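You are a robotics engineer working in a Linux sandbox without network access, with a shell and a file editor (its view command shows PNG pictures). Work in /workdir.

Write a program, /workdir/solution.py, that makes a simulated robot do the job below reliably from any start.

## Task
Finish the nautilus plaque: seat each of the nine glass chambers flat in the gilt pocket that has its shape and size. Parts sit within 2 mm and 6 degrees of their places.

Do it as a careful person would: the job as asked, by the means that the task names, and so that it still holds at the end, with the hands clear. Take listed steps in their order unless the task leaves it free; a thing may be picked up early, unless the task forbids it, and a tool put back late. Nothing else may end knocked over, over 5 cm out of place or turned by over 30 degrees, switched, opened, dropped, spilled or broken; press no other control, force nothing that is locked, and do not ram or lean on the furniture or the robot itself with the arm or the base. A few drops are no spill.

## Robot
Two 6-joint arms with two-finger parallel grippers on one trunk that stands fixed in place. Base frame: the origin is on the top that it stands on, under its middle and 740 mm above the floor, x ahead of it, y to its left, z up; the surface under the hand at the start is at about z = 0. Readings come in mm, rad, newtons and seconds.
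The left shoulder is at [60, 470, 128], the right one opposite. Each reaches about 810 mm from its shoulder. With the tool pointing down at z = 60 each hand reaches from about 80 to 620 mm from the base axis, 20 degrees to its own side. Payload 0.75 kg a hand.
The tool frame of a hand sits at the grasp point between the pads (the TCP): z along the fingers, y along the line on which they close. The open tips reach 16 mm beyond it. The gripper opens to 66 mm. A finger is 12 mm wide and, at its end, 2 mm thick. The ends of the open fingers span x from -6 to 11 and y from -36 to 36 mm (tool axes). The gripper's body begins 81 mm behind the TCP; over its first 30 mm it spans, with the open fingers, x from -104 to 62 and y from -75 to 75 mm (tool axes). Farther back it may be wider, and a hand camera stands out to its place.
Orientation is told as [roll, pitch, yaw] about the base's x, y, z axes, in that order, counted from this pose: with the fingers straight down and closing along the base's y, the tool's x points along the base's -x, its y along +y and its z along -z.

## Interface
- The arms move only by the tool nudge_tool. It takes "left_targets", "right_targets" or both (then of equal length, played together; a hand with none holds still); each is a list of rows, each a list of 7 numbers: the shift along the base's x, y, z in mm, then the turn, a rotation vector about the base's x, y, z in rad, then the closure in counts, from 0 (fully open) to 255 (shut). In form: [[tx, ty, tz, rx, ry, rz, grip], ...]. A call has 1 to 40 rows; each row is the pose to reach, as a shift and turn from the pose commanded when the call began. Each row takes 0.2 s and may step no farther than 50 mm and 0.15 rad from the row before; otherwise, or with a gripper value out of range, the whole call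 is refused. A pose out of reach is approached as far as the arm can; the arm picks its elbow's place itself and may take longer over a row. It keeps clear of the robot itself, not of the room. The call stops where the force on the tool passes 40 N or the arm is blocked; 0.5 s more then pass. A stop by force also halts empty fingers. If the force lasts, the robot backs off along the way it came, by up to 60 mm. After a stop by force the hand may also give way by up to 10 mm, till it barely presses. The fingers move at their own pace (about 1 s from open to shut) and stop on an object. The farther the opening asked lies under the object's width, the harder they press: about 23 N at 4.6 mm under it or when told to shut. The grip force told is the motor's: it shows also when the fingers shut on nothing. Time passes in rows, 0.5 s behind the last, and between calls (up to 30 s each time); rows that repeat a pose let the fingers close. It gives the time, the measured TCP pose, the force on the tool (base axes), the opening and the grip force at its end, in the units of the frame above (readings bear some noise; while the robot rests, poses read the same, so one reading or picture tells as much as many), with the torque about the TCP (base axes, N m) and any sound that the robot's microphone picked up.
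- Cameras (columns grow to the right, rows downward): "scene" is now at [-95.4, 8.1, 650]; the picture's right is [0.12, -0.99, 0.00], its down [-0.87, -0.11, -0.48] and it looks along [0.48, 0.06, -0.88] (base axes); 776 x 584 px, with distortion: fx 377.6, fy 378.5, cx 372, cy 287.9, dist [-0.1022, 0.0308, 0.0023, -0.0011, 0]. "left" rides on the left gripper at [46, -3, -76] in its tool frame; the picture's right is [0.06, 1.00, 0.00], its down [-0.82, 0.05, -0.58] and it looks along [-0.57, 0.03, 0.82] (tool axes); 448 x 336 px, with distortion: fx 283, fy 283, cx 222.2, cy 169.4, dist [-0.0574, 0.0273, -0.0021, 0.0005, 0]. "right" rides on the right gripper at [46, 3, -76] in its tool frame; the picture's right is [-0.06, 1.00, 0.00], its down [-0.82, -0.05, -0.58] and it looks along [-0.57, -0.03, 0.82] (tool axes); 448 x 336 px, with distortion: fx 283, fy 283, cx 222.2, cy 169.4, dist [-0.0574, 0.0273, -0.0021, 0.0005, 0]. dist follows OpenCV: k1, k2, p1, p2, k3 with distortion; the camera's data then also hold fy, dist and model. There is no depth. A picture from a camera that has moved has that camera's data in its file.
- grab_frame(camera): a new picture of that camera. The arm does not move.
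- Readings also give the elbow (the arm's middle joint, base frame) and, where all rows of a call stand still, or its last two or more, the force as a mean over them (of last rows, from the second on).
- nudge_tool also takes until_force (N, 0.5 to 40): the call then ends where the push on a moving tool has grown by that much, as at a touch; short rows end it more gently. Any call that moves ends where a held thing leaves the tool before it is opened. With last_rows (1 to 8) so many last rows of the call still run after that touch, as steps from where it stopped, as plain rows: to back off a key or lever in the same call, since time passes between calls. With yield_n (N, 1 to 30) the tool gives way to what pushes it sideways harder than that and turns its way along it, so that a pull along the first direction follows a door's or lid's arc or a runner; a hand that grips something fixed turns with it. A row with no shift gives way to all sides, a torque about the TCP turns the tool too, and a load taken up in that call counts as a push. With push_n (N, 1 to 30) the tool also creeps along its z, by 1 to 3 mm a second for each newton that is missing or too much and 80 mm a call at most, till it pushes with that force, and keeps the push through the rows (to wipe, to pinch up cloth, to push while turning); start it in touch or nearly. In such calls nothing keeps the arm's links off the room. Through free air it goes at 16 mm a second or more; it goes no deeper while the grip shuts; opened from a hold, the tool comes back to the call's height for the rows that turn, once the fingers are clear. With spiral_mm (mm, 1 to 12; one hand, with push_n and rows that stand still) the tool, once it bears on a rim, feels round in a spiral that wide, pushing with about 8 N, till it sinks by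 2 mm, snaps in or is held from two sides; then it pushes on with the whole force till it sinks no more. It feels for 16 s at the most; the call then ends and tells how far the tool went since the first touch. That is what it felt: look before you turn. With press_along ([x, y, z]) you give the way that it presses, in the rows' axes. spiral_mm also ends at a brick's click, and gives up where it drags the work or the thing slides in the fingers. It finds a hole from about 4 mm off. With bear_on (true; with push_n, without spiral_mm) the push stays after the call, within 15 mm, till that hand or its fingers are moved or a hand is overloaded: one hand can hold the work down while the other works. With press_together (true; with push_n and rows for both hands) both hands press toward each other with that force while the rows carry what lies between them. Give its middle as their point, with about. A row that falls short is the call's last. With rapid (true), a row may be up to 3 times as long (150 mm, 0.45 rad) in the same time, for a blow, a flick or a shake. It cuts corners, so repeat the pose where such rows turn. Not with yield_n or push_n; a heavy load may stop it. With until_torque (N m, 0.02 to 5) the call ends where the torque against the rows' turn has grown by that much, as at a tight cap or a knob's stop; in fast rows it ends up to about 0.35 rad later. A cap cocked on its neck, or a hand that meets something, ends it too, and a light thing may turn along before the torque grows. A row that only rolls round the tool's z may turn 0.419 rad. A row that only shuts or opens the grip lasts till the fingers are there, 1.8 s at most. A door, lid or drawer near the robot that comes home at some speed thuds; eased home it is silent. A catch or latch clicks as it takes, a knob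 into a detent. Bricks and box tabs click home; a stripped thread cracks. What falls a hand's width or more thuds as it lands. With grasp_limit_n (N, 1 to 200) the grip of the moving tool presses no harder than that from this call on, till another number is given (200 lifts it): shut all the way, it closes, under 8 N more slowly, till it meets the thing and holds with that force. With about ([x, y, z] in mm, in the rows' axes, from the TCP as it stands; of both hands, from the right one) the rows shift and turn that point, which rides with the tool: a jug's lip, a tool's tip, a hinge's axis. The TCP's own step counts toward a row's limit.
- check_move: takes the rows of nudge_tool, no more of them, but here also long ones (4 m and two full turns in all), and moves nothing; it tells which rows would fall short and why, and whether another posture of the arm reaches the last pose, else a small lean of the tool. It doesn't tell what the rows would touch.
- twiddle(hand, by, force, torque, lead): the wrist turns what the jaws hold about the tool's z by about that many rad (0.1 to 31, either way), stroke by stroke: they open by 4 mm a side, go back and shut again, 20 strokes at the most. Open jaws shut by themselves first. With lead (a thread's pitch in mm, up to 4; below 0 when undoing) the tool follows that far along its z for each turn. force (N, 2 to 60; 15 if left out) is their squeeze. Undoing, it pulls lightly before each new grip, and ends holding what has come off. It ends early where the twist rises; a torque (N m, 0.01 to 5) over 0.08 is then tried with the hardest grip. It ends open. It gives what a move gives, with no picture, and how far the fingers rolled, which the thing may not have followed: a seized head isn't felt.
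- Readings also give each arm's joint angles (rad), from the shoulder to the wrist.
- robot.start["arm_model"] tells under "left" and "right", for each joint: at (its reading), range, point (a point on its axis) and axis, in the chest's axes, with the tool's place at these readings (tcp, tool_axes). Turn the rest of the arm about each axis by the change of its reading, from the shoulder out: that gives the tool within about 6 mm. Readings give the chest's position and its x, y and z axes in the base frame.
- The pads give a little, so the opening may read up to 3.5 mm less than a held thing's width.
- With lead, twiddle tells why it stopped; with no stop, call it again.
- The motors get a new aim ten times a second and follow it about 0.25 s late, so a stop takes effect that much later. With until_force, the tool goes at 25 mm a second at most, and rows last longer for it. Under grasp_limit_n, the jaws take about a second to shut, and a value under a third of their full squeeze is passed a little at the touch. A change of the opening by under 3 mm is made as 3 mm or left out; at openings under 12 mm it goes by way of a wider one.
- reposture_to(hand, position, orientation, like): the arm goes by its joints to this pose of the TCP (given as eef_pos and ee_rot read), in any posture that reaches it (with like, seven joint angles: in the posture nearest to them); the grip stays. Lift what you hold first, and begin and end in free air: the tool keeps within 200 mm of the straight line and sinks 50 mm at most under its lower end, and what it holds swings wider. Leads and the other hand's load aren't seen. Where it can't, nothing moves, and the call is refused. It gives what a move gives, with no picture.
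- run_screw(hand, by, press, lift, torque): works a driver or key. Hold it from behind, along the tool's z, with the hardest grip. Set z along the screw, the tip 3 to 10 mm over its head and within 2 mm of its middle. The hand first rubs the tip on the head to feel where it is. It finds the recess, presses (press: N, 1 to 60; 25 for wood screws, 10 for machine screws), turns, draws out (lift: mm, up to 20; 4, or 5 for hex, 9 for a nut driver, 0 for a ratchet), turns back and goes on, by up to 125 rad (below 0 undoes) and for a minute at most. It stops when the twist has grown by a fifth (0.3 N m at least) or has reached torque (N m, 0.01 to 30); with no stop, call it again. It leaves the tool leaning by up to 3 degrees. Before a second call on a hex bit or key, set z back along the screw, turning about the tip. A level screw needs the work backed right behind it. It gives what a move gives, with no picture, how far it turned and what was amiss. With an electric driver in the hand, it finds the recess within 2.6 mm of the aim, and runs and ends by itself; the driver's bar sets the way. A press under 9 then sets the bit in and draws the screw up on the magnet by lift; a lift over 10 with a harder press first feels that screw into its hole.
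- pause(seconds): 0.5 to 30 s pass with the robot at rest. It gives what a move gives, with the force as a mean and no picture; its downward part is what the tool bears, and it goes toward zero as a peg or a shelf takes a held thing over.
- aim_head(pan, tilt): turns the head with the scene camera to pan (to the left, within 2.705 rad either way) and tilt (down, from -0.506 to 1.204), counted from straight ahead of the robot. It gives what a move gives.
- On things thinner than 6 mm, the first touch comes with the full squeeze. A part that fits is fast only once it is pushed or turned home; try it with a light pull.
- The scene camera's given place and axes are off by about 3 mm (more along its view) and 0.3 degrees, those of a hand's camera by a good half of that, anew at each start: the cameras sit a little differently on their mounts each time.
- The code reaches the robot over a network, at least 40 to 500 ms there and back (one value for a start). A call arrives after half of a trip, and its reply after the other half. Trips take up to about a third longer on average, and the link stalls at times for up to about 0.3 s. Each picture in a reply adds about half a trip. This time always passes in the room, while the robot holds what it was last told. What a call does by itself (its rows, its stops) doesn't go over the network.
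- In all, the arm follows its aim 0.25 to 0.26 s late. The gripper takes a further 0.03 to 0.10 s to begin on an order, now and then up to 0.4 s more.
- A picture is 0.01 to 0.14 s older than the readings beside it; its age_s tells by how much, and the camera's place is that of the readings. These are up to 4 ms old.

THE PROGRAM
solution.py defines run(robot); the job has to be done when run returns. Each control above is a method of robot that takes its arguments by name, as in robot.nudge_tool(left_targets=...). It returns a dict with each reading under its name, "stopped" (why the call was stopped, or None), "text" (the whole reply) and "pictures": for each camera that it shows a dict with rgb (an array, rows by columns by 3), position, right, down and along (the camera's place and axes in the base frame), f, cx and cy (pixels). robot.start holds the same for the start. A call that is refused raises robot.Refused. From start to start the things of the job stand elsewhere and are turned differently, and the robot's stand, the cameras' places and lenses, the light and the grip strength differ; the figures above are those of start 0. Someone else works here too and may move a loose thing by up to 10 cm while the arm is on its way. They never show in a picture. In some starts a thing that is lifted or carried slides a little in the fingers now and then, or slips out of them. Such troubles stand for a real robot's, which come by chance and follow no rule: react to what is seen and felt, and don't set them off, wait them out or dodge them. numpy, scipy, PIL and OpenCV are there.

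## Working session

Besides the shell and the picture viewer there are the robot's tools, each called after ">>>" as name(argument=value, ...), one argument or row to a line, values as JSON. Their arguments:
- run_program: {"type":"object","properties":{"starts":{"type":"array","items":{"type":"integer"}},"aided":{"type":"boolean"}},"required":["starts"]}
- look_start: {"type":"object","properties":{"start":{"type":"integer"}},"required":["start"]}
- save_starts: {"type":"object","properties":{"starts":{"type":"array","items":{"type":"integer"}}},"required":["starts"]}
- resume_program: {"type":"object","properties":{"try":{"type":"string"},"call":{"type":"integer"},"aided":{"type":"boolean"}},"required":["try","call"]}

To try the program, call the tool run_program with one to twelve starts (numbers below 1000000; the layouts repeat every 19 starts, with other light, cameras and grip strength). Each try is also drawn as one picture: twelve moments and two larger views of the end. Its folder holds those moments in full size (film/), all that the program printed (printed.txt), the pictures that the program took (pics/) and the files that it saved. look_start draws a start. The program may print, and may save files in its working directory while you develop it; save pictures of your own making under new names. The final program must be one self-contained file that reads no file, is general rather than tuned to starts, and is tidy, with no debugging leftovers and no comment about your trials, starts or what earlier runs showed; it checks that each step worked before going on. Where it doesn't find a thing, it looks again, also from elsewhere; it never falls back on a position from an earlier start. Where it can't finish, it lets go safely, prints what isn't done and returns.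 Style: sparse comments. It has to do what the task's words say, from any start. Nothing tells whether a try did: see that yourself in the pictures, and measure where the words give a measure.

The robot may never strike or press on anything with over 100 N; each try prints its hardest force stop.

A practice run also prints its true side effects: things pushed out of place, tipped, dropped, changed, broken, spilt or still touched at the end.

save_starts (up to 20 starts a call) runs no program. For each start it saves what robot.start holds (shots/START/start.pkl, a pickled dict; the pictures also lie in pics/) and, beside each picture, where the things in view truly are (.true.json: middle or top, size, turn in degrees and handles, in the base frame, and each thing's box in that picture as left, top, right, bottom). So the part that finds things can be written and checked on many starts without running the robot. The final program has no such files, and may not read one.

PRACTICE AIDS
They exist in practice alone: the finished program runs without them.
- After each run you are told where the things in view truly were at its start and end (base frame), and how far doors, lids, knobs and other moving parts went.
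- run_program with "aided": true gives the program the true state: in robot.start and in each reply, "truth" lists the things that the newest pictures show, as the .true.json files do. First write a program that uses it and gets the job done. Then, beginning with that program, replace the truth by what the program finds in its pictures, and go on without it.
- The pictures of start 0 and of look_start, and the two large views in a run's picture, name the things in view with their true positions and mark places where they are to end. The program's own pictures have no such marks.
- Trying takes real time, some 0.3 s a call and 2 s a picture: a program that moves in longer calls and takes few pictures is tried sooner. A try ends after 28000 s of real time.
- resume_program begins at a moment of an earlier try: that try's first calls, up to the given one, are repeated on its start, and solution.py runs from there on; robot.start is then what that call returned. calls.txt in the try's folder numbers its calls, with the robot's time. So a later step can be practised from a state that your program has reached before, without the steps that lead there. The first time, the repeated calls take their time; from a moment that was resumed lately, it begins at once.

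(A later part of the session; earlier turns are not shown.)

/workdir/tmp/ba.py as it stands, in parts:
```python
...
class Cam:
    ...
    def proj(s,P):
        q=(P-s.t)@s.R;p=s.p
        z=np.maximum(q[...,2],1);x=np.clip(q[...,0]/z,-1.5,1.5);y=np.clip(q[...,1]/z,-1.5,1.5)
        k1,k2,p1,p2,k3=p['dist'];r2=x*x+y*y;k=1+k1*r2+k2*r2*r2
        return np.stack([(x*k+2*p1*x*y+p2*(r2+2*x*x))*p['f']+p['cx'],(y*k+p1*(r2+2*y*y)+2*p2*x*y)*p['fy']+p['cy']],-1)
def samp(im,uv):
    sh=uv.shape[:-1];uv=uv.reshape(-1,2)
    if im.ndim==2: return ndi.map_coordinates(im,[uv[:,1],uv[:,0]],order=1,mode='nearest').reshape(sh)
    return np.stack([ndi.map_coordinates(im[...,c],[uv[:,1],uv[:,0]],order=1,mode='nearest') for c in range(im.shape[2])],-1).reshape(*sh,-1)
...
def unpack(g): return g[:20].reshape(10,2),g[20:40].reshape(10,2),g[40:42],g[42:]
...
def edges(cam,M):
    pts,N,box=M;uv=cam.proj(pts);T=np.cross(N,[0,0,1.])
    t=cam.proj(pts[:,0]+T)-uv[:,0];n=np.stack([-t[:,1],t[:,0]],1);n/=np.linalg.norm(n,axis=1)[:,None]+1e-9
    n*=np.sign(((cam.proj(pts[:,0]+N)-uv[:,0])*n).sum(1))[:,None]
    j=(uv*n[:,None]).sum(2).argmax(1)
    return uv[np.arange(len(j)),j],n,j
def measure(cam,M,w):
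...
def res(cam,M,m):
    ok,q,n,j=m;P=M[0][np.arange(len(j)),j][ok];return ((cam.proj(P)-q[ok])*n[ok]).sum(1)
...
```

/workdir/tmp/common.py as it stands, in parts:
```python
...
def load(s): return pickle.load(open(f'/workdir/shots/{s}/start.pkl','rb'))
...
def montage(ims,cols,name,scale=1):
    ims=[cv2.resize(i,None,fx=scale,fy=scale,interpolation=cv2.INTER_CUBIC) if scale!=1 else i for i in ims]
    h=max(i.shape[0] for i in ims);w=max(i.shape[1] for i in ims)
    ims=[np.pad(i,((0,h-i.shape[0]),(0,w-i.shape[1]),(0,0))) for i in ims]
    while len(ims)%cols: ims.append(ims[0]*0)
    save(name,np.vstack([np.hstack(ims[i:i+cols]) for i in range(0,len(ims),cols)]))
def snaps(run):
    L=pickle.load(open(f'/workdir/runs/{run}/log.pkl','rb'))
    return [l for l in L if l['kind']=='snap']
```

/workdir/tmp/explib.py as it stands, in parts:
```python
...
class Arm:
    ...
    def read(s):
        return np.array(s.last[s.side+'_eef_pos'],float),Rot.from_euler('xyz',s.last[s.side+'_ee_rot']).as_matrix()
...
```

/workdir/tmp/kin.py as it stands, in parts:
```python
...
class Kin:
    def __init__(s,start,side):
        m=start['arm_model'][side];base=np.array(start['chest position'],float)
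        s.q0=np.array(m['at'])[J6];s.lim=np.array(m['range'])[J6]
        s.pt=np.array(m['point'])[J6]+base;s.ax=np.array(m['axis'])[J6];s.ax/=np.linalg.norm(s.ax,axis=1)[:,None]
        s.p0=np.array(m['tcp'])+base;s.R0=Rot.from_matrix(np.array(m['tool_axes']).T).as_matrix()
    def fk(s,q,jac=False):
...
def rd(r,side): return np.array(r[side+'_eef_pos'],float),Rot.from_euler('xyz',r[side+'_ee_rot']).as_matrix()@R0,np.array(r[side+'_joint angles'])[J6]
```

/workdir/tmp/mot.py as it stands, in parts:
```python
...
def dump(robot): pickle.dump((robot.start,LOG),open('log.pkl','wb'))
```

View /workdir/tmp/m1.png

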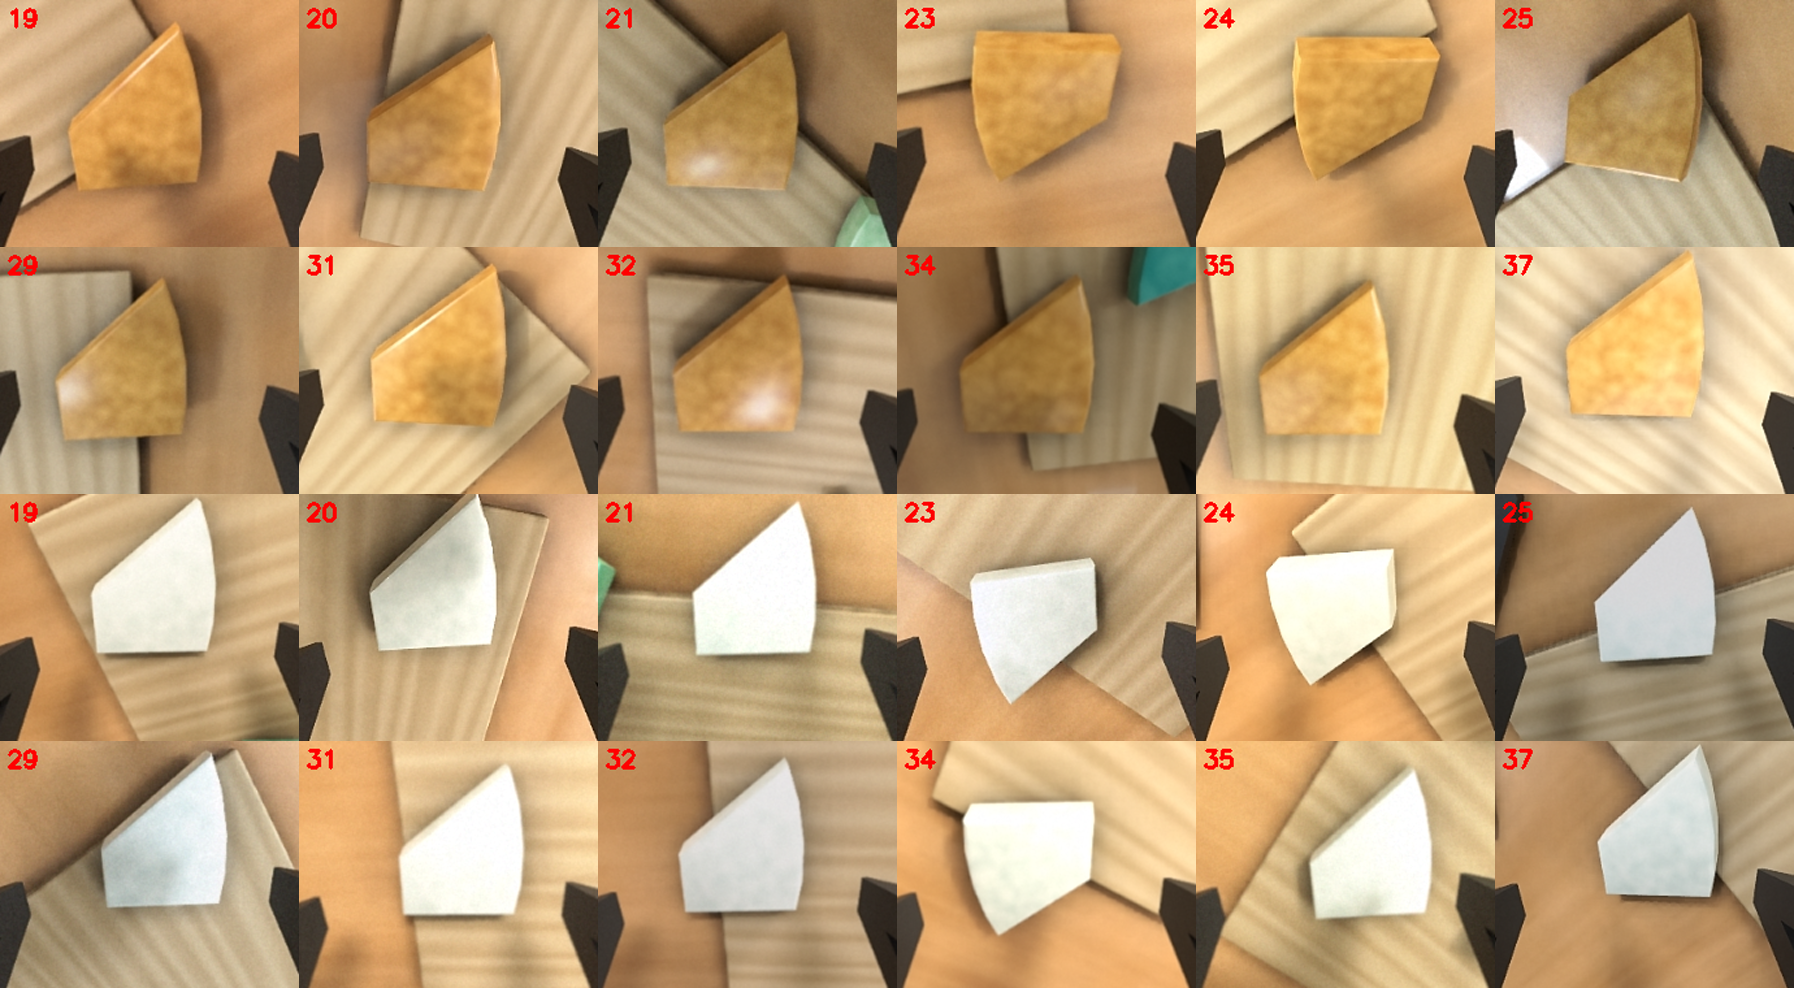

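View /workdir/tmp/m2.png

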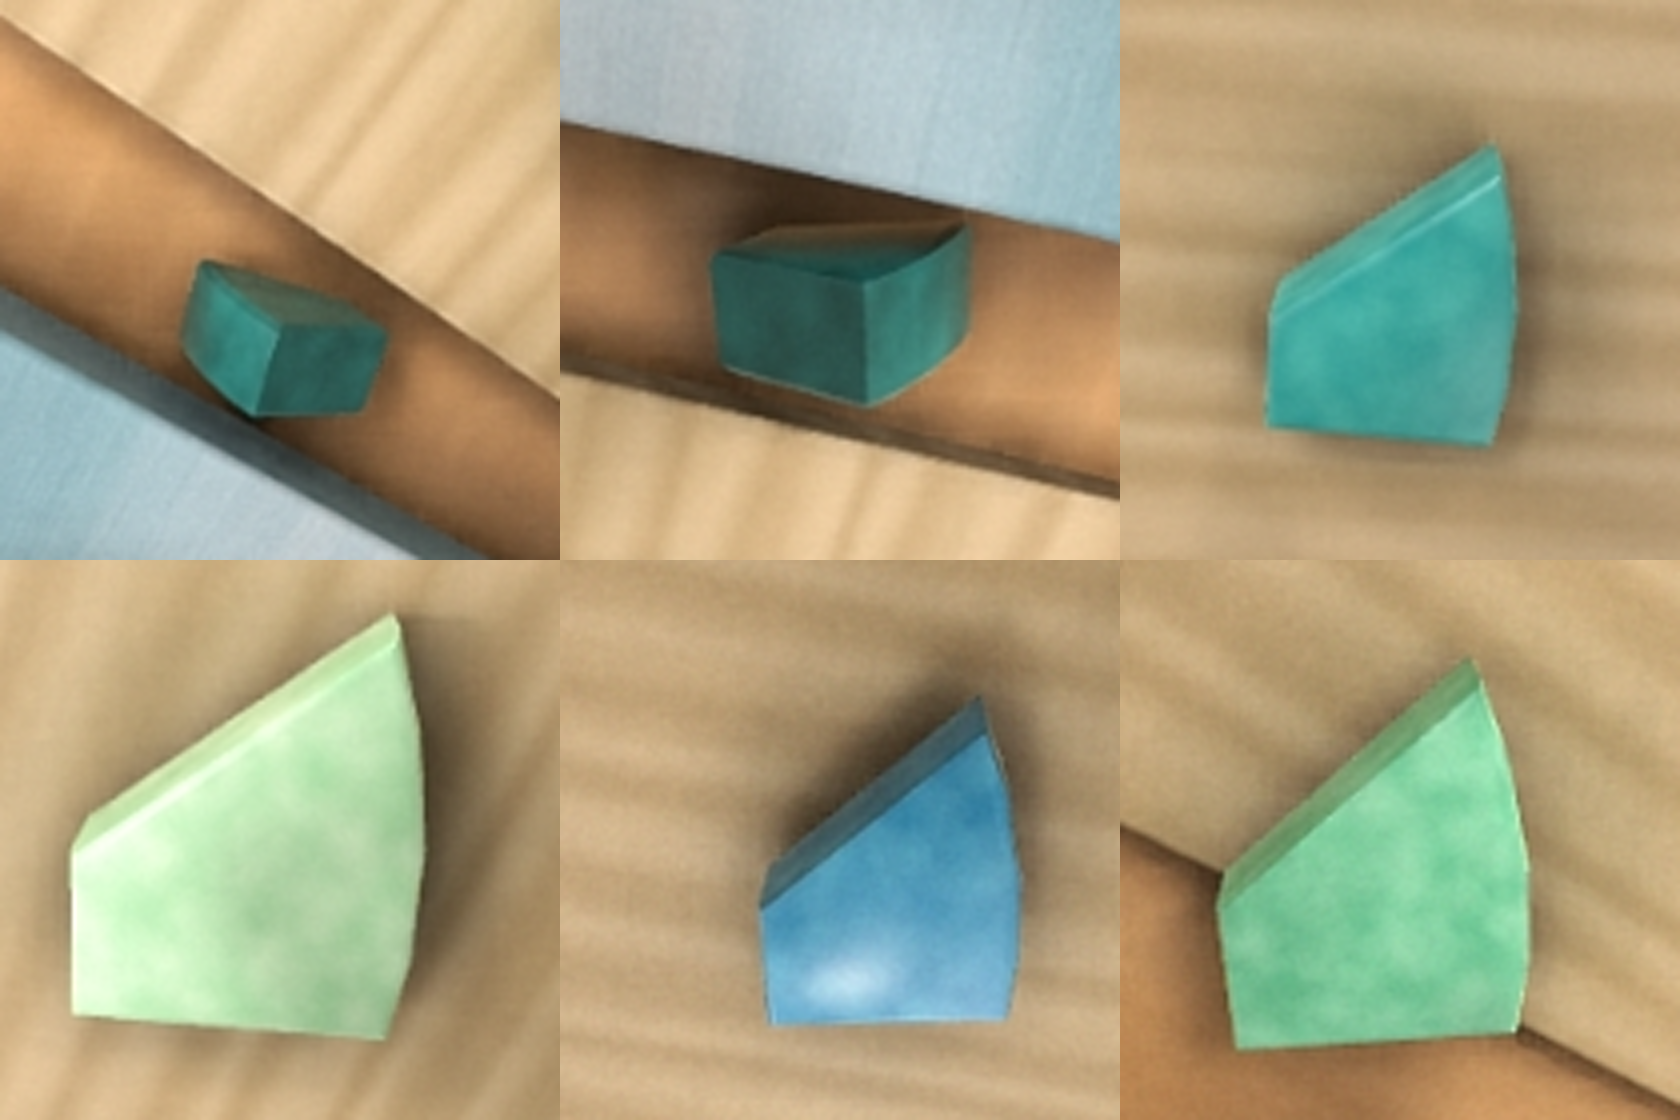

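```bash
cd /workdir/tmp && cat > j.py <<'E'
from ba import *
import ba
np.set_printoptions(suppress=True,linewidth=200,precision=2)
g,cams,ps=pickle.load(open('ba.pkl','rb'));print(g[40:])
# residual of the outer wall versus fraction along the arc
I,O,C,par=unpack(g)
cs=[]
for (R,t),p in zip(cams,ps):
    c=Cam(p);c.R=R;c.t=t;cs.append(c)
old=ba.cells
for n in (3,4,5,6,12):
    def cells(I,O,C,n=n):
        out=[]
        for c in old(I,O,C,n):
            arc=c[1:-1];u=np.linspace(0,n,7)
            out.append(np.vstack([c[0],np.stack([np.interp(u,np.arange(n+1),arc[:,i]) for i in (0,1)],1),c[-1]]))
        return out
    # dense sampling
    P=[];N=[];U=[];K=[]
    for k,c in enumerate(old(I,O,C,n)):
        arc=c[1:-1]
        for u in np.arange(1,24)/24+1e-6:
            i=int(u*n);f=u*n-i;T=arc[i+1]-arc[i];T/=np.linalg.norm(T);P.append(arc[i]*(1-f)+arc[i+1]*f);N.append([-T[1],T[0]]);U.append(u);K.append(k)
    P=np.array(P);N=np.array(N);U=np.array(U);K=np.array(K);t,tr,e,zf,zs,tt,zb,bx,by=par
    pts=np.concatenate([P[:,None]+np.array([t,t,tt])[None,:,None]*N[:,None],np.tile(np.array([zf,zs,26])[None,:,None],(len(P),1,1))],-1)
    M=(pts,np.pad(N,((0,0),(0,1))),np.zeros(len(P),bool));rs=[];us=[]
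    for c in cs:
        m=measure(c,M,2);r=res(c,M,m);sel=K[m[0]]>=6;rs+=list(r[sel]);us+=list(U[m[0]][sel])
    rs=np.array(rs);us=np.array(us);print(n,np.array([np.median(rs[abs(us-u)<.01]) for u in np.unique(us)]))
E
python j.py
cat > k.py <<'E'
from common import *
S=snaps('004_start0')
ims=[s['reply']['pictures'][s['cam']]['rgb'] for s in S[:6]]
print([s['last']['left_width'] for s in S[:6]])
ims=[np.clip((i/255.)**.6*255,0,255).astype(np.uint8) for i in ims]
montage([ims[i] for i in (5,0,1,2)],2,'m1.png',2)
E
python k.py
```

```text
[14.43  0.63  1.82  1.82 -0.01 20.53 24.73  0.98 20.05  0.    0.  ]
3 [-0.09  0.18  0.38  0.56  0.59  0.57  0.14 -0.35 -0.05  0.24  0.58  0.81  0.48  0.33  0.03 -0.25  0.28  0.57  0.54  0.47  0.34  0.31  0.06]
4 [-0.23  0.09  0.11  0.06  0.1  -0.07  0.1   0.04  0.07  0.03  0.04 -0.01  0.07  0.09  0.12  0.17  0.15  0.14  0.08  0.01  0.02  0.1  -0.01]
5 [-0.31 -0.03 -0.02 -0.26 -0.1   0.13  0.14 -0.07 -0.24 -0.32  0.02  0.25 -0.02 -0.18 -0.24  0.03  0.22  0.22 -0.14 -0.12 -0.13 -0.05 -0.03]
6 [-0.34 -0.17 -0.18 -0.4  -0.    0.12  0.03 -0.35 -0.2  -0.23 -0.07  0.02 -0.03 -0.08 -0.11 -0.25  0.16  0.24 -0.04 -0.23 -0.19 -0.11 -0.02]
12 [-0.42 -0.34 -0.29 -0.42 -0.06 -0.09 -0.03 -0.35 -0.32 -0.38 -0.25  0.03 -0.13 -0.26 -0.31 -0.25  0.08  0.15 -0.11 -0.24 -0.19 -0.27 -0.01]
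[50.0, 35.0, 19.0, 6.0, 0.0, 65.9]
```

View /workdir/tmp/m1.png

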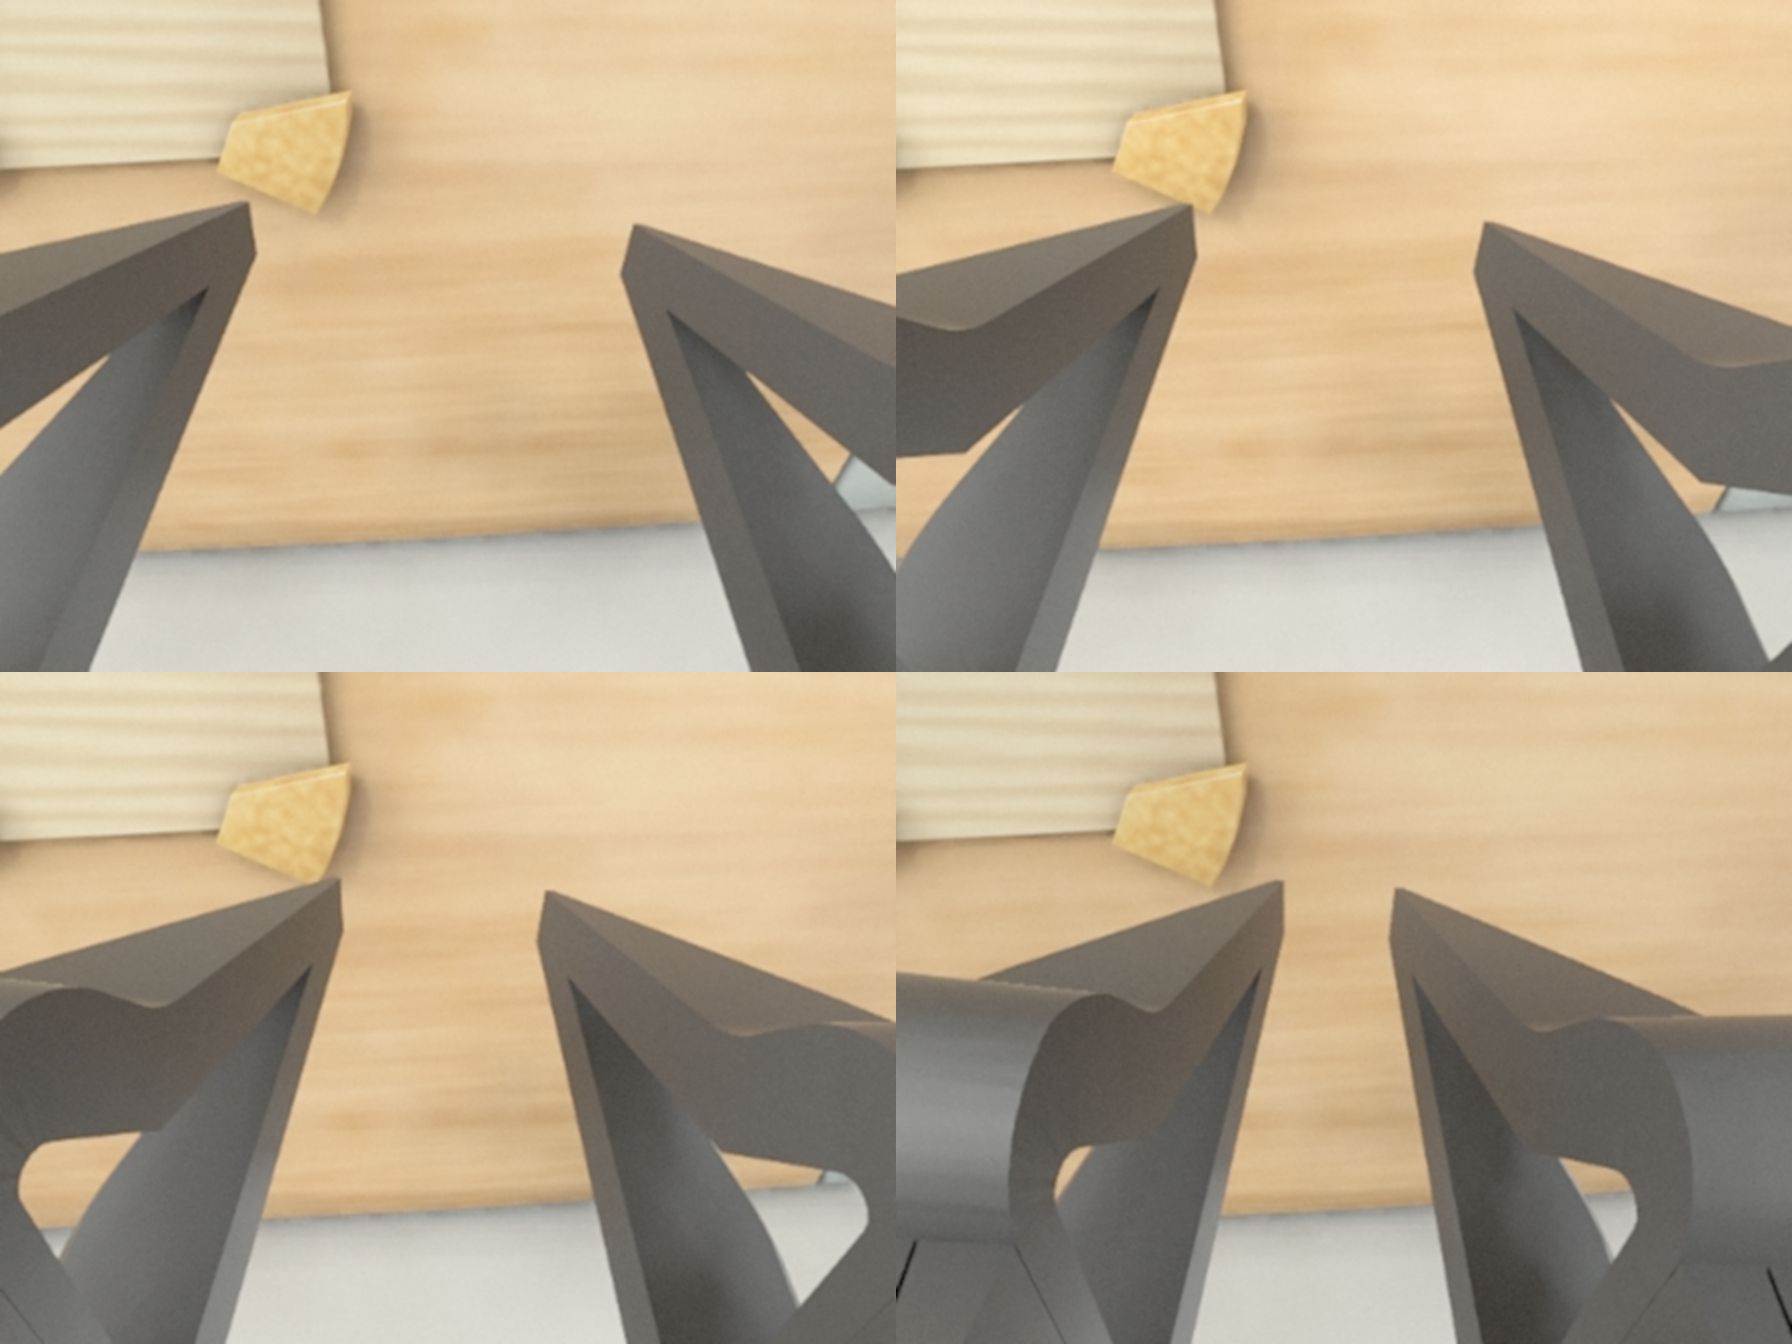

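```bash
cd /workdir/tmp && cat > k.py <<'E'
from ba import *
from kin import *
np.set_printoptions(suppress=True,linewidth=200,precision=2)
S=snaps('004_start0')
def toolcam(s):
    side=s['cam'];p,R,q=rd(s['last'],side);c=Cam(s['reply']['pictures'][side]);c.t=R.T@(c.t-p);c.R=R.T@c.R;return c,s['last'][side+'_width']
def outline(rgb):
    g=cv2.GaussianBlur(rgb.astype(np.float32)[...,0],(0,0),.5);return g
def build(x,w,sg):
    A=np.array([x[0],0,x[1]]);B=np.array([x[2],0,x[3]]);C=np.array([x[4],0,-25]);D=np.array([x[5],x[6],-25]);A2=A+[0,x[7],0]
    f=lambda p:(p+[0,w/2+x[8],0])*[1,sg,1]
    return [(f(A),f(B)),(f(B),f(C)),(f(A2),f(D))]
x=np.array([5,16,-4.5,16,-20,15,15,1,0.])
for idx in ([5,0,1,2],[51,46,47,48]):
  V=[toolcam(S[i])+(outline(S[i]['reply']['pictures'][S[i]['cam']]['rgb']),) for i in idx]
  y=np.r_[x,0]
  for rng in (30,20,10,5,3,2,2):
    obs=[]
    for c,w,g in V:
        for sg in (1,-1):
            for e,(a,b) in enumerate(build(y,w,sg)):
                if e==0 and rng>10: continue
                for u in np.linspace(.2,.8,5) if e==0 else np.linspace(.08,.6,10):
                    uv=c.proj(a+(b-a)*u+[0,y[9],0]);t=c.proj(a+(b-a)*(u+.01)+[0,y[9],0])-uv;n=np.array([-t[1],t[0]])/np.hypot(*t)*sg*(1 if e<2 else -1)
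                    s=np.arange(-rng-1,rng+1.01,.25);L=uv+n*s[:,None]
                    if L.min()<1 or L[:,0].max()>446 or L[:,1].max()>334: continue
                    pr=samp(g,L);d=pr[4:]-pr[:-4];i=d.argmax()
                    if d[i]>20: obs.append((c,w,sg,e,u,L[i+2],n))
    def F(y):
        r=[]
        for c,w,sg,e,u,q,n in obs:
            a,b=build(y,w,sg)[e];r.append((c.proj(a+(b-a)*u+[0,y[9],0])-q)@n)
        return np.r_[r,(y[:9]-x)*.05,(y[3]-y[1])*3,y[8]*3]
    r=least_squares(F,y,loss='soft_l1',f_scale=.5);y=r.x
  print(len(obs),np.median(abs(r.fun)),y,V[0][0].t)
E
python k.py
```

```text
200 0.25662637842750885 [ 7.61 16.91 -2.89 16.91 -8.06 15.87 19.16  0.57  0.49 -1.17] [ 45.5   -3.09 -76.41]
200 0.48395661858266215 [ 7.24 19.32 -2.48 19.31 -7.82 16.63 21.24  3.54  0.73  0.4 ] [ 46.04   2.86 -75.73]
```

```bash
mkdir -p /workdir/dev && cd /workdir/dev && cat > p1_geometry.py <<'E'
"""Seats the nine glass chambers of the nautilus plaque. Lengths are in mm, poses are 4x4 matrices."""
import cv2
import numpy as np
from scipy import ndimage
from scipy.optimize import least_squares
from scipy.spatial.transform import Rotation

UP = np.array([0.0, 0.0, 1.0])
DOWNWARD = np.diag([-1.0, 1.0, -1.0])

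PLAQUE_HALF = np.array([90.0, 105.0])
PLAQUE_TOP, FLOOR, RIM = 20.0, 20.5, 26.0
THICK = 16.0
TIP = np.array([2.3, 0.0, 16.0])


# ---------------------------------------------------------------- geometry

def pose(rotation=np.eye(3), origin=(0, 0, 0)):
    rotation, origin = np.asarray(rotation, float), np.asarray(origin, float)
    T = np.zeros(np.broadcast_shapes(rotation.shape[:-2], origin.shape[:-1]) + (4, 4))
    T[..., :3, :3], T[..., :3, 3], T[..., 3, 3] = rotation, origin, 1
    return T


def turn(vector):
    return Rotation.from_rotvec(vector).as_matrix()


def about(axis, degrees):
    return Rotation.from_euler(axis, degrees, degrees=True).as_matrix()


def inverse(T):
    return np.linalg.inv(T)


def apply(T, points):
    return np.asarray(points) @ np.swapaxes(T[..., :3, :3], -1, -2) + (T[:3, 3] if T.ndim == 2 else T[:, None, :3, 3])


def moved(T, change):
    return pose(turn(change[..., 3:]) @ T[..., :3, :3], T[..., :3, 3] + change[..., :3])


def difference(T, U):
    """The shift and the turn that take U to T."""
    rotation = Rotation.from_matrix(T[..., :3, :3] @ np.swapaxes(U[..., :3, :3], -1, -2))
    return np.concatenate([T[..., :3, 3] - U[..., :3, 3], rotation.as_rotvec()], -1)


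def shifted(T, shift):
    return pose(origin=shift) @ T


def length(vector):
    return np.linalg.norm(vector, axis=-1)


def unit(vector):
    return vector / (length(vector)[..., None] + 1e-12)


def tilt(T):
    return np.degrees(np.arccos(np.clip(T[..., 2, 2], -1, 1)))


def bearing(vector):
    return np.degrees(np.arctan2(vector[1], vector[0]))


def levelled(T, height):
    axis = np.cross(T[:3, 2], UP)
    return pose(turn(unit(axis) * np.radians(tilt(T))) @ T[:3, :3], [T[0, 3], T[1, 3], height])


def spiral(radius, start, steps):
    steps = np.asarray(steps, float)
    angle = np.radians(start + 37 * steps)
    return (14.33, 0.53) + (radius * 1.0794 ** steps)[:, None] * np.stack([np.cos(angle), np.sin(angle)], 1)


def cell(k):
    """Corners of cell k in the plaque's frame, anticlockwise: side, four outer facets, side, inner chord."""
    inner = spiral(23.68, -109.94, [k, k + 1])
    return np.vstack([inner[0], spiral(51.36, -103.01, k + np.linspace(0, 1, 5)), inner[1]])


def inward(outline):
    along = unit(np.roll(outline, -1, 0) - outline)
    return np.stack([-along[:, 1], along[:, 0]], 1)


def inset(outline, distance):
    after = inward(outline)
    before = np.roll(after, 1, 0)
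    return outline + distance * (before + after) / (1 + (before * after).sum(1))[:, None]


def prism(outline, low, high):
    return np.vstack([np.c_[outline, np.full(len(outline), z)] for z in (low, high)])


class Chamber:
    """A chamber's shape. Its frame lies midway on the line of grip: y from the chord to the arc, z up."""

    def __init__(self, k):
        outline = inset(cell(k), 2.52)
        outward = inward(outline)[-1]
        chord = (outline[0] + outline[-1]) / 2
        self.width = ((outline - chord) @ outward).max()
        self.seat = pose(about('z', bearing(outward) - 90), [*(chord + outward * self.width / 2), FLOOR + THICK / 2])
        self.outline = (outline - self.seat[:2, 3]) @ self.seat[:2, :2]
        self.corners = prism(self.outline, -THICK / 2, THICK / 2)
        self.normals = np.vstack([np.c_[-inward(self.outline), np.zeros(7)], -UP, UP])
        self.depths = (self.corners @ self.normals.T).max(0)
        moments = cv2.moments(self.outline.astype(np.float32))
        self.middle = np.array([moments['m10'], moments['m01'], 0]) / moments['m00']
        self.radius = length(self.corners - self.middle).max()


CHAMBERS = [Chamber(k) for k in range(9)]


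def finger(width, side):
    """Corners of a finger in the tool's frame: three along its inner face, then its back."""
    points = np.array([[-8, 0, -25], [-2.8, 0, 16], [7.4, 0, 16], [7.4, 1.5, 16], [16, 20, -25],
                       [16, 0, -25], [-8, 20, -25], [-2.8, 1.5, 16]], float)
    return (points + [0, width / 2, 0]) * [1, side, 1]


E
cat > p2_view.py <<'E'
# ---------------------------------------------------------------- pictures

def picture_pose(picture):
    axes = np.array([picture['right'], picture['down'], picture['along']], float).T
    return pose(Rotation.from_matrix(axes).as_matrix(), picture['position'])


def sample(image, pixels):
    flat = np.ascontiguousarray(pixels, np.float32).reshape(-1, 2)
    rows = np.pad(flat, ((0, -len(flat) % 512), (0, 0))).reshape(-1, 512, 2)
    values = cv2.remap(image, rows, None, cv2.INTER_LINEAR, borderMode=cv2.BORDER_REPLICATE)
    return values.reshape((-1,) + image.shape[2:])[:len(flat)].reshape(pixels.shape[:-1] + image.shape[2:])


def blur(image, sigma):
    return cv2.GaussianBlur(image, (0, 0), sigma)


def disc(radius):
    return cv2.getStructuringElement(cv2.MORPH_ELLIPSE, (2 * radius + 1,) * 2)


class View:
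    """A picture, the pose of its camera, and a mask of the pixels that show what is looked for."""

    def __init__(self, picture, camera):
        self.camera = camera
        self.rgb = np.asarray(picture['rgb'], np.float32)
        self.focal = np.array([picture['f'], picture.get('fy', picture['f'])], float)
        self.centre = np.array([picture['cx'], picture['cy']], float)
        self.distortion = np.array(picture.get('dist', np.zeros(5)), float)
        self.log = np.log(blur(self.rgb, 0.6) + 12)
        self.clear = np.pad(np.ones(np.subtract(self.rgb.shape[:2], 4), np.float32), 2)

    def project(self, points):
        local = (points - self.camera[:3, 3]) @ self.camera[:3, :3]
        depth = np.maximum(local[..., 2], 1)
        x, y = np.clip(local[..., 0] / depth, -1.6, 1.6), np.clip(local[..., 1] / depth, -1.6, 1.6)
        k1, k2, p1, p2, k3 = self.distortion
        r2 = x * x + y * y
        gain = 1 + r2 * (k1 + r2 * (k2 + r2 * k3))
        return np.stack([x * gain + 2 * p1 * x * y + p2 * (r2 + 2 * x * x),
                         y * gain + p1 * (r2 + 2 * y * y) + 2 * p2 * x * y], -1) * self.focal + self.centre

    def on_plane(self, pixel, height):
        normalised = ((np.asarray(pixel, float) - self.centre) / self.focal).reshape(1, 1, 2)
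        ray = self.camera[:3, :3] @ np.append(cv2.undistortPoints(normalised, np.eye(3), self.distortion), 1)
        return self.camera[:3, 3] + ray * (height - self.camera[2, 3]) / ray[2]

    def shadow(self, points, margin=0):
        mask = np.zeros(self.clear.shape, np.uint8)
        cv2.fillConvexPoly(mask, cv2.convexHull(np.round(self.project(points) * 8).astype(np.int32)), 1, shift=3)
        return (cv2.dilate(mask, disc(margin)) if margin else mask) > 0

    def from_above(self, image, centre, half, step, height):
        """The picture laid onto a level plane (rows along x, columns along y), and where it is valid."""
        xs, ys = (c + np.arange(-h, h + 1e-6, step) for c, h in zip(centre, np.broadcast_to(half, 2)))
        grid = np.stack(np.meshgrid(xs, ys, [height], indexing='ij'), -1)[:, :, 0]
        pixels = self.project(grid)
        ahead = (grid - self.camera[:3, 3]) @ self.camera[:3, 2] > 10
        return sample(image, pixels), (sample(self.clear, pixels) > 0.99) & ahead, grid

    def across(self, points, tangents, outward):
        """Pixels of points on edges, and the edges' normals in the picture, signed like outward."""
        pixels = self.project(points)
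        along = self.project(points + tangents) - pixels
        normals = unit(np.stack([-along[..., 1], along[..., 0]], -1))
        sign = np.sign(((self.project(points + outward) - pixels) * normals).sum(-1))
        return pixels, normals * sign[..., None], length(along)

    def slopes(self, points, normals, pivot):
        """How far edge points go along their normals, in pixels, as the body shifts and turns about pivot."""
        local = (points - self.camera[:3, 3]) @ self.camera[:3, :3]
        depth = np.maximum(local[..., 2:], 1)
        flat = normals * self.focal / depth
        slope = np.concatenate([flat, -(flat * local[..., :2]).sum(-1, keepdims=True) / depth], -1)
        slope = slope @ self.camera[:3, :3].T
        return np.concatenate([slope, np.cross(points - pivot, slope)], -1)


def peak(response, steps):
    """Place and height of the highest inner maximum along the last axis."""
    inner = response[..., 1:-1]
    inner = np.where((inner >= response[..., :-2]) & (inner >= response[..., 2:]), inner, 0)
    best = (inner * (1 - 0.4 * (steps[1:-1] / steps[-1]) ** 2)).argmax(-1)[..., None]
    a, b, c = (np.take_along_axis(response, best + i, -1)[..., 0] for i in range(3))
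    fraction = np.clip((a - c) / (2 * np.minimum(a - 2 * b + c, -1e-9)), -0.5, 0.5)
    return steps[best[..., 0] + 1] + fraction * (steps[1] - steps[0]), np.take_along_axis(inner, best, -1)[..., 0]


def robust_step(slopes, offsets, weights, scale, stiffness, pull):
    """The change of pose that best meets the measured edge offsets and a prior, ignoring outliers."""
    change = np.zeros(slopes.shape[:-2] + (6,))
    for width in (3 * scale, 1.5 * scale, scale, scale):
        miss = offsets - (slopes @ change[..., None])[..., 0]
        weighted = np.swapaxes(slopes * (weights / (1 + (miss / width) ** 2) / scale ** 2)[..., None], -1, -2)
        change = np.linalg.solve(weighted @ slopes + stiffness,
                                 weighted @ offsets[..., None] + stiffness @ pull[..., None])[..., 0]
    return change


def stiffness_of(shift, degrees, axes=np.eye(3)):
    spread = np.r_[np.broadcast_to(shift, 3), np.radians(np.broadcast_to(degrees, 3))]
    frame = np.kron(np.eye(2), axes)
    return frame @ np.diag(spread ** -2.0) @ frame.T


E
cat > p3_plaque.py <<'E'
# ---------------------------------------------------------------- the plaque

def plaque_edges():
    """Points on the plaque's edges. Each has a profile of three points, of which one bounds it in a picture."""
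    inner_face = np.array([(1.82, FLOOR), (1.82, 24.7), (1.0, RIM)])
    outer_face = np.array([(0, PLAQUE_TOP), (0, RIM), (0, RIM)])
    slab = np.array([(-1, PLAQUE_TOP), (-0.3, PLAQUE_TOP - 0.3), (0, PLAQUE_TOP - 1)])
    rows = []

    def add(a, b, fractions, normal, profile, kind):
        for u in fractions:
            rows.append((np.c_[a + (b - a) * u + profile[:, :1] * normal, profile[:, 1]], [*normal, 0], kind))

    for k in range(9):
        outline = cell(k)
        for e, normal in enumerate(inward(outline)):
            a, b = outline[e], outline[(e + 1) % 7]
            fractions = np.linspace(0.22, 0.8, 8) if e in (0, 5) else np.linspace(0.3, 0.7, 4 if e == 6 else 3)
            add(a, b, fractions, normal, inner_face, k)
            if e not in (0, 5) or (k, e) in ((0, 0), (8, 5)):
                add(a, b, fractions, -normal, outer_face, 9)
    outline = PLAQUE_HALF * [(1, 1), (-1, 1), (-1, -1), (1, -1)]
    for e, normal in enumerate(inward(outline)):
        add(outline[e], outline[(e + 1) % 4], np.linspace(0.05, 0.95, 16), -normal, slab, 10)
    return [np.array(column) for column in zip(*rows)]


PLAQUE_EDGES = plaque_edges()


def gilt(view):
    return np.ascontiguousarray(view.log @ np.float32([0.5, 0.5, -1]))


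def search_plaque(view, guess, reach, turns, scales=(1.0,), step=1.0):
    """Matches the pattern of the gilt walls; gives the best pose near the guess."""
    centre = guess[:3, 3]
    walls, valid, _ = view.from_above(gilt(view), centre[:2], 110 + np.asarray(reach), step, 24.0)
    walls = cv2.morphologyEx(walls, cv2.MORPH_TOPHAT, disc(int(round(4.5 / step))))
    walls = blur(np.minimum(walls, 0.5) * cv2.erode(valid.astype(np.uint8), disc(2)), 0.8)
    walls -= blur(walls, 6 / step)
    size = int(round(220 / step)) + 1
    best = None
    for angle in bearing(guess[:3, 0]) + np.asarray(turns, float):
        for scale in scales:
            pattern = np.zeros((size, size), np.float32)
            for k in range(9):
                line = (scale * cell(k) @ about('z', angle)[:2, :2].T + 110)[:, ::-1] / step
                cv2.polylines(pattern, [np.round(line * 16).astype(np.int32)], True, 1, 1, cv2.LINE_8, 4)
            match = cv2.matchTemplate(walls, pattern, cv2.TM_CCORR) / np.sqrt(pattern.sum())
            if best is None or match.max() > best[0]:
                best = match.max(), angle, scale, np.unravel_index(match.argmax(), match.shape)
    _, angle, scale, index = best
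    seen = np.array([*(centre[:2] + np.array(index) * step - reach), 24.0])
    eye = view.camera[:3, 3]
    return pose(about('z', angle), eye + (seen - eye) / scale - 24 * UP)


def fit_plaque(view, plaque, ranges, stiffness, covers=()):
    """Refines the plaque's pose on its edges; gives it, and the number and the share of edges that agree."""
    profiles, normals, kinds = PLAQUE_EDGES
    clear = view.clear.copy()
    for points in covers:
        clear[view.shadow(points, 2)] = 0
    image = blur(view.rgb @ np.float32([0.5, 0.5, -1.1]), 0.6)
    prior = plaque
    for reach in ranges:
        outward = normals @ plaque[:3, :3].T
        points = apply(plaque, profiles)
        _, across, _ = view.across(points[:, 0], np.cross(outward, UP), outward)
        bound = (view.project(points) * across[:, None]).sum(2).argmax(1)
        points = points[np.arange(len(points)), bound]
        steps = np.arange(-reach - 1, reach + 1.01, 0.5)
        lines = view.project(points)[:, None] + across[:, None] * steps[:, None]
        values = sample(image, lines)
        offsets, strength = peak((values[:, :-2] - values[:, 2:]) * np.where(kinds == 10, -1, 1)[:, None], steps[1:-1])
        facing = ((view.camera[:3, 3] - points) * outward).sum(1)
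        shown = (sample(clear, lines).min(1) > 0.9) & ((kinds < 10) | (facing < -5))
        weights = shown * np.clip(strength / 5 - 0.5, 0, 1)
        plaque = moved(plaque, robust_step(view.slopes(points, across, plaque[:3, 3]), offsets, weights,
                                           0.2 + reach / 6, stiffness, difference(prior, plaque)))
    agreeing = int(((weights > 0.3) & (abs(offsets) < 0.9)).sum())
    return plaque, agreeing, agreeing / max(shown.sum(), 1)


E
cat > t_cal.py <<'E'
import sys,pickle,time
exec(''.join(open(f'/workdir/dev/{n}.py').read() for n in ('p1_geometry','p2_view','p3_plaque')))
sys.path.insert(0,'/workdir/tmp');from kin import Kin
np.set_printoptions(suppress=True,linewidth=200,precision=2)
S=[19,20,21,23,24,25,29,31,32,34,35,37]
def mk(l,K,x=np.zeros(12)):
    A=pose(*K.fk(l['q'])[::-1]);B=pose(*K.fk(l['q']+x[:6])[::-1])
    cam=B@pose(origin=x[6:9])@inverse(A)@picture_pose(l['pic'])@pose(turn(x[9:12]))
    return cam,B
def view(l,K,x=np.zeros(12)):
    cam,B=mk(l,K,x);v=View(l['pic'],cam);v.tool=B
    for sg in (1,-1): v.clear[v.shadow(apply(B,finger(l['width'],sg)),9)]=0
    return v
if __name__=='__main__':
  out={}
  for s in S:
    st,L=pickle.load(open(f'/workdir/runs/009_start{s}/log.pkl','rb'))
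    t0=time.time();v=View(L[0]['pic'],picture_pose(L[0]['pic']))
    P=search_plaque(v,pose(origin=[280,0,0]),np.array([180,280]),np.arange(-180,180,4),step=2.)
    P=search_plaque(v,P,10,np.arange(-4,4.1,1),step=1.)
    T=[t for t in L[0]['truth'] if 'plaque' in t['name']][0]
    print(s,P[:3,3],bearing(P[:3,0]).round(1),T['centre'],T['yaw'],round(time.time()-t0,1))
    for side in ('left','right'):
        K=Kin(st,side);obs=[];x=np.zeros(15);msg=''
        for l in L[1:]:
            if l['side']!=side or l['tag']['k']!=-1: continue
            v=view(l,K,x);G=moved(P,np.r_[x[12:14],0,0,0,x[14]])
            Q=search_plaque(v,G,36,np.arange(-12,13,2),(.88,.92,.96,1,1.04,1.08,1.12))
            Q,n,f=fit_plaque(v,Q,(8,6,5,4,3,2,2),stiffness_of(30,10));msg+=f' {n} {f:.2f}'
            if f<.6: continue
            obs.append((l,inverse(v.camera)@Q))
            def F(x):
                G=moved(P,np.r_[x[12:14],0,0,0,x[14]])
                return np.r_[np.concatenate([difference(mk(l,K,x)[0]@rel,G)/np.r_[.35,.35,.35,.004,.004,.003] for l,rel in obs]),x/np.r_[.02,.02,.02,.04,.05,.08,[1.5]*3,[.004]*3,5,5,.02]]
            r=least_squares(F,x,x_scale='jac');x=r.x
        print('  ',side,msg,np.degrees(x[:6]),x[6:9],x[12:14],abs(r.fun[:-15]).max().round(1));out[s,side]=x
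  pickle.dump(out,open('cal.pkl','wb'))
E
time python t_cal.py
```

```text
Traceback (most recent call last):
  File "/workdir/dev/t_cal.py", line 21, in <module>
    T=[t for t in L[0]['truth'] if 'plaque' in t['name']][0]
      ~~~~~~~~~~~~~~~~~~~~~~~~~~~~~~~~~~~~~~~~~~~~~~~~~~~^^^
IndexError: list index out of range

real	0m0.925s
user	0m0.958s
sys	0m0.124s
```

```bash
cd /workdir/dev && python -c "
import pickle
st,L=pickle.load(open('/workdir/runs/009_start19/log.pkl','rb'))
for t in L[0]['truth']:
    if 'chamber' not in t['name']: print(t)
print(L[1]['pic'].keys(), L[1]['pic']['right'], L[1]['pic']['position'])
"
```

```text
dict_keys(['position', 'right', 'down', 'along', 'f', 'cx', 'cy', 'fy', 'dist', 'model', 'age_s', 'rgb']) [0.9144 0.4047 0.0043] [153.5 210.1 193.1]
```

```bash
cd /workdir/dev && python -c "
import pickle,json
st,L=pickle.load(open('/workdir/runs/009_start19/log.pkl','rb'))
print([t['name'] for t in L[0]['truth']]);print([t['name'] for t in st['truth']])
j=json.load(open('/workdir/shots/0/pics/000_scene.true.json'))
print(type(j)); T=j if isinstance(j,list) else j[list(j)[0]]
for t in T: print(str(t)[:300])
"
```

```text
['teal glass chamber', 'teal glass chamber', 'teal glass chamber', 'blue glass chamber', 'blue glass chamber', 'green glass chamber', 'green glass chamber', 'white glass chamber', 'brown glass chamber', 'right glass chamber board', 'left glass chamber board']
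['teal glass chamber', 'teal glass chamber', 'teal glass chamber', 'blue glass chamber', 'blue glass chamber', 'green glass chamber', 'green glass chamber', 'white glass chamber', 'brown glass chamber', 'nautilus plaque', 'left glass chamber board', 'right glass chamber board']
<class 'dict'>Traceback (most recent call last):
  File "<string>", line 7, in <module>
    for t in T: print(str(t)[:300])
             ^
TypeError: 'float' object is not iterable
```

```bash
cd /workdir/dev && sed -i "s/T=\[t for t in L\[0\]\['truth'\] if 'plaque' in t\['name'\]\]\[0\]/T=([t for t in st['truth']+L[0]['truth'] if 'plaque' in t['name']]+[dict(centre=0,yaw=0)])[0]/" t_cal.py && time python t_cal.py
```

```text
19 [245.  -6.   0.] 0.0 [248.0, -5.0, 13.0] -90.0 0.3
   left  333 0.97 273 0.94 295 0.96 [ 1.1   0.25 -0.   -2.31 -0.64 -3.86] [ 1.2  -2.29 -0.08] [2.08 1.67] 0.5
   right  368 0.97 243 0.91 331 0.98 [ 0.75  0.02  0.1  -1.08 -0.38 -0.87] [ 0.28 -1.98  0.08] [1.55 1.22] 0.5
20 [245.  -5.   0.] 0.0 0 0 0.2
   left  347 0.96 268 0.92 298 0.98 [ 0.07 -0.    0.22  0.48 -0.03  1.87] [0.99 0.49 0.08] [ 1.11 -1.31] 0.5
   right  359 0.98 232 0.94 347 0.99 [-0.44 -0.33  0.27  2.84 -0.81 -3.38] [ 1.    0.29 -0.04] [0.78 4.18] 0.7
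21 [245.   1.   0.] 0.0 [248.0, -5.0, 13.0] -90.0 0.2
   left  342 0.98 276 0.96 303 0.97 [ 0.67 -0.09  0.76 -1.75 -1.49  1.06] [-0.36 -2.02  0.15] [ 2.78 -3.5 ] 0.5
   right  366 0.96 249 0.92 323 0.96 [ 0.56  0.07 -0.5  -1.04  1.   -0.18] [ 1.46  0.92 -0.35] [-0.58 -4.99] 0.4
23 [240.  -8.   0.] 0.0 0 0 0.2
   left  359 0.99 290 0.94 286 0.97 [ 0.99  0.4   0.17 -2.24  0.44  1.67] [-1.05 -1.24 -0.1 ] [1.42 2.67] 0.6
   right  359 0.98 235 0.94 347 0.98 [ 0.28 -0.45 -0.04  1.84 -0.78  1.54] [-0.29  0.19  0.37] [4.13 6.07] 0.9
24 [244.  -6.   0.] 0.0 0 0 0.2
   left  373 0.98 294 0.95 277 0.97 [-1.3   0.04  0.12  2.79  2.02 -0.  ] [-0.47 -1.19 -0.05] [-2.75 -0.61] 0.5
   right  359 0.99 238 0.90 333 0.98 [ 0.72 -0.26  0.44 -0.11 -1.27  4.65] [ 0.05 -0.14  0.02] [2.13 1.61] 1.1
25 [244. -55.   0.] 0.0 0 0 0.2
   left  404 0.98 237 0.94 136 0.99 [-0.81  0.05  0.33  2.65  1.27  1.64] [-0.58  0.58  0.5 ] [-0.29 -3.82] 0.6
   right  283 0.99 210 0.96 418 0.99 [-0.66 -0.41  0.38  2.28  1.32 -0.33] [-0.88 -0.28 -0.34] [-1.59  0.8 ] 1.0
29 [247.  -5.   0.] 0.0 [248.0, -5.0, 13.0] -90.0 0.2
   left  336 0.97 276 0.97 296 0.97 [ 1.58  0.57  0.16 -4.55 -0.71 -1.29] [-1.44  1.09  0.13] [1.92 2.45] 0.4
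   right  372 0.98 244 0.93 323 0.98 [ 0.57  0.    0.18 -1.43 -0.42 -0.12] [-0.97 -0.33 -0.08] [ 0.81 -0.2 ] 0.3
31 [247.  -1.   0.] 0.0 0 0 0.2
   left  350 0.97 289 0.98 296 0.97 [-0.11 -0.16  0.48  0.3  -0.61  0.36] [-1.9  -0.02  0.17] [ 0.94 -2.74] 0.5
   right  381 0.99 273 0.95 325 0.96 [ 0.23  0.29 -0.53 -1.26  0.73 -2.34] [ 2.55  1.04 -0.07] [-0.02 -2.67] 0.8
32 [252.  -3.   0.] 0.0 [248.0, -5.0, 13.0] -90.0 0.2
   left  362 0.99 269 0.93 290 0.96 [-0.66  0.02 -0.04  0.1   0.94 -3.7 ] [-0.12 -0.11 -0.03] [-1.79 -0.94] 0.7
   right  362 0.98 234 0.92 350 0.98 [ 0.69  0.1  -0.26 -1.68 -1.87 -1.64] [ 1.41  1.75 -0.03] [ 2.27 -0.98] 0.4
34 [252.  -4.   0.] 0.0 [248.0, -5.0, 13.0] -90.0 0.2
   left  371 0.98 292 0.93 309 0.98 [-0.92  0.26  0.09  0.62  0.85 -1.89] [ 2.71  1.45 -0.18] [-2.96 -0.04] 0.7
   right  360 0.98 242 0.92 327 0.98 [-1.33  0.1  -0.22  2.65  1.02 -2.84] [1.34 1.11 0.24] [-3.26  0.57] 0.7
35 [198.  -8.   0.] 0.0 0 0 0.2
   left  313 0.98 386 0.98 295 0.97 [ 0.04  0.15 -0.74  0.82 -0.11 -3.25] [1.12 1.14 0.06] [0.72 0.9 ] 0.9
   right  273 0.97 384 0.96 237 0.98 [-0.05 -0.01  0.06 -2.45  2.42  2.33] [ 1.03  0.78 -0.3 ] [-1.84 -1.52] 0.7
37 [195.  -8.   0.] 0.0 [198.0, -5.0, 13.0] -90.0 0.2
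   left  280 0.97 391 0.99 276 0.98 [ 0.8   0.45  0.   -2.38 -0.04  0.75] [-0.04 -0.6  -0.1 ] [1.29 2.63] 0.7
   right  303 0.98 397 0.99 250 0.98 [-0.28 -0.42  0.01 -0.32  2.21  0.33] [ 1.18  0.87 -0.36] [-0.39  0.82] 0.9
real	0m29.148s
user	0m29.075s
sys	0m0.276s
```

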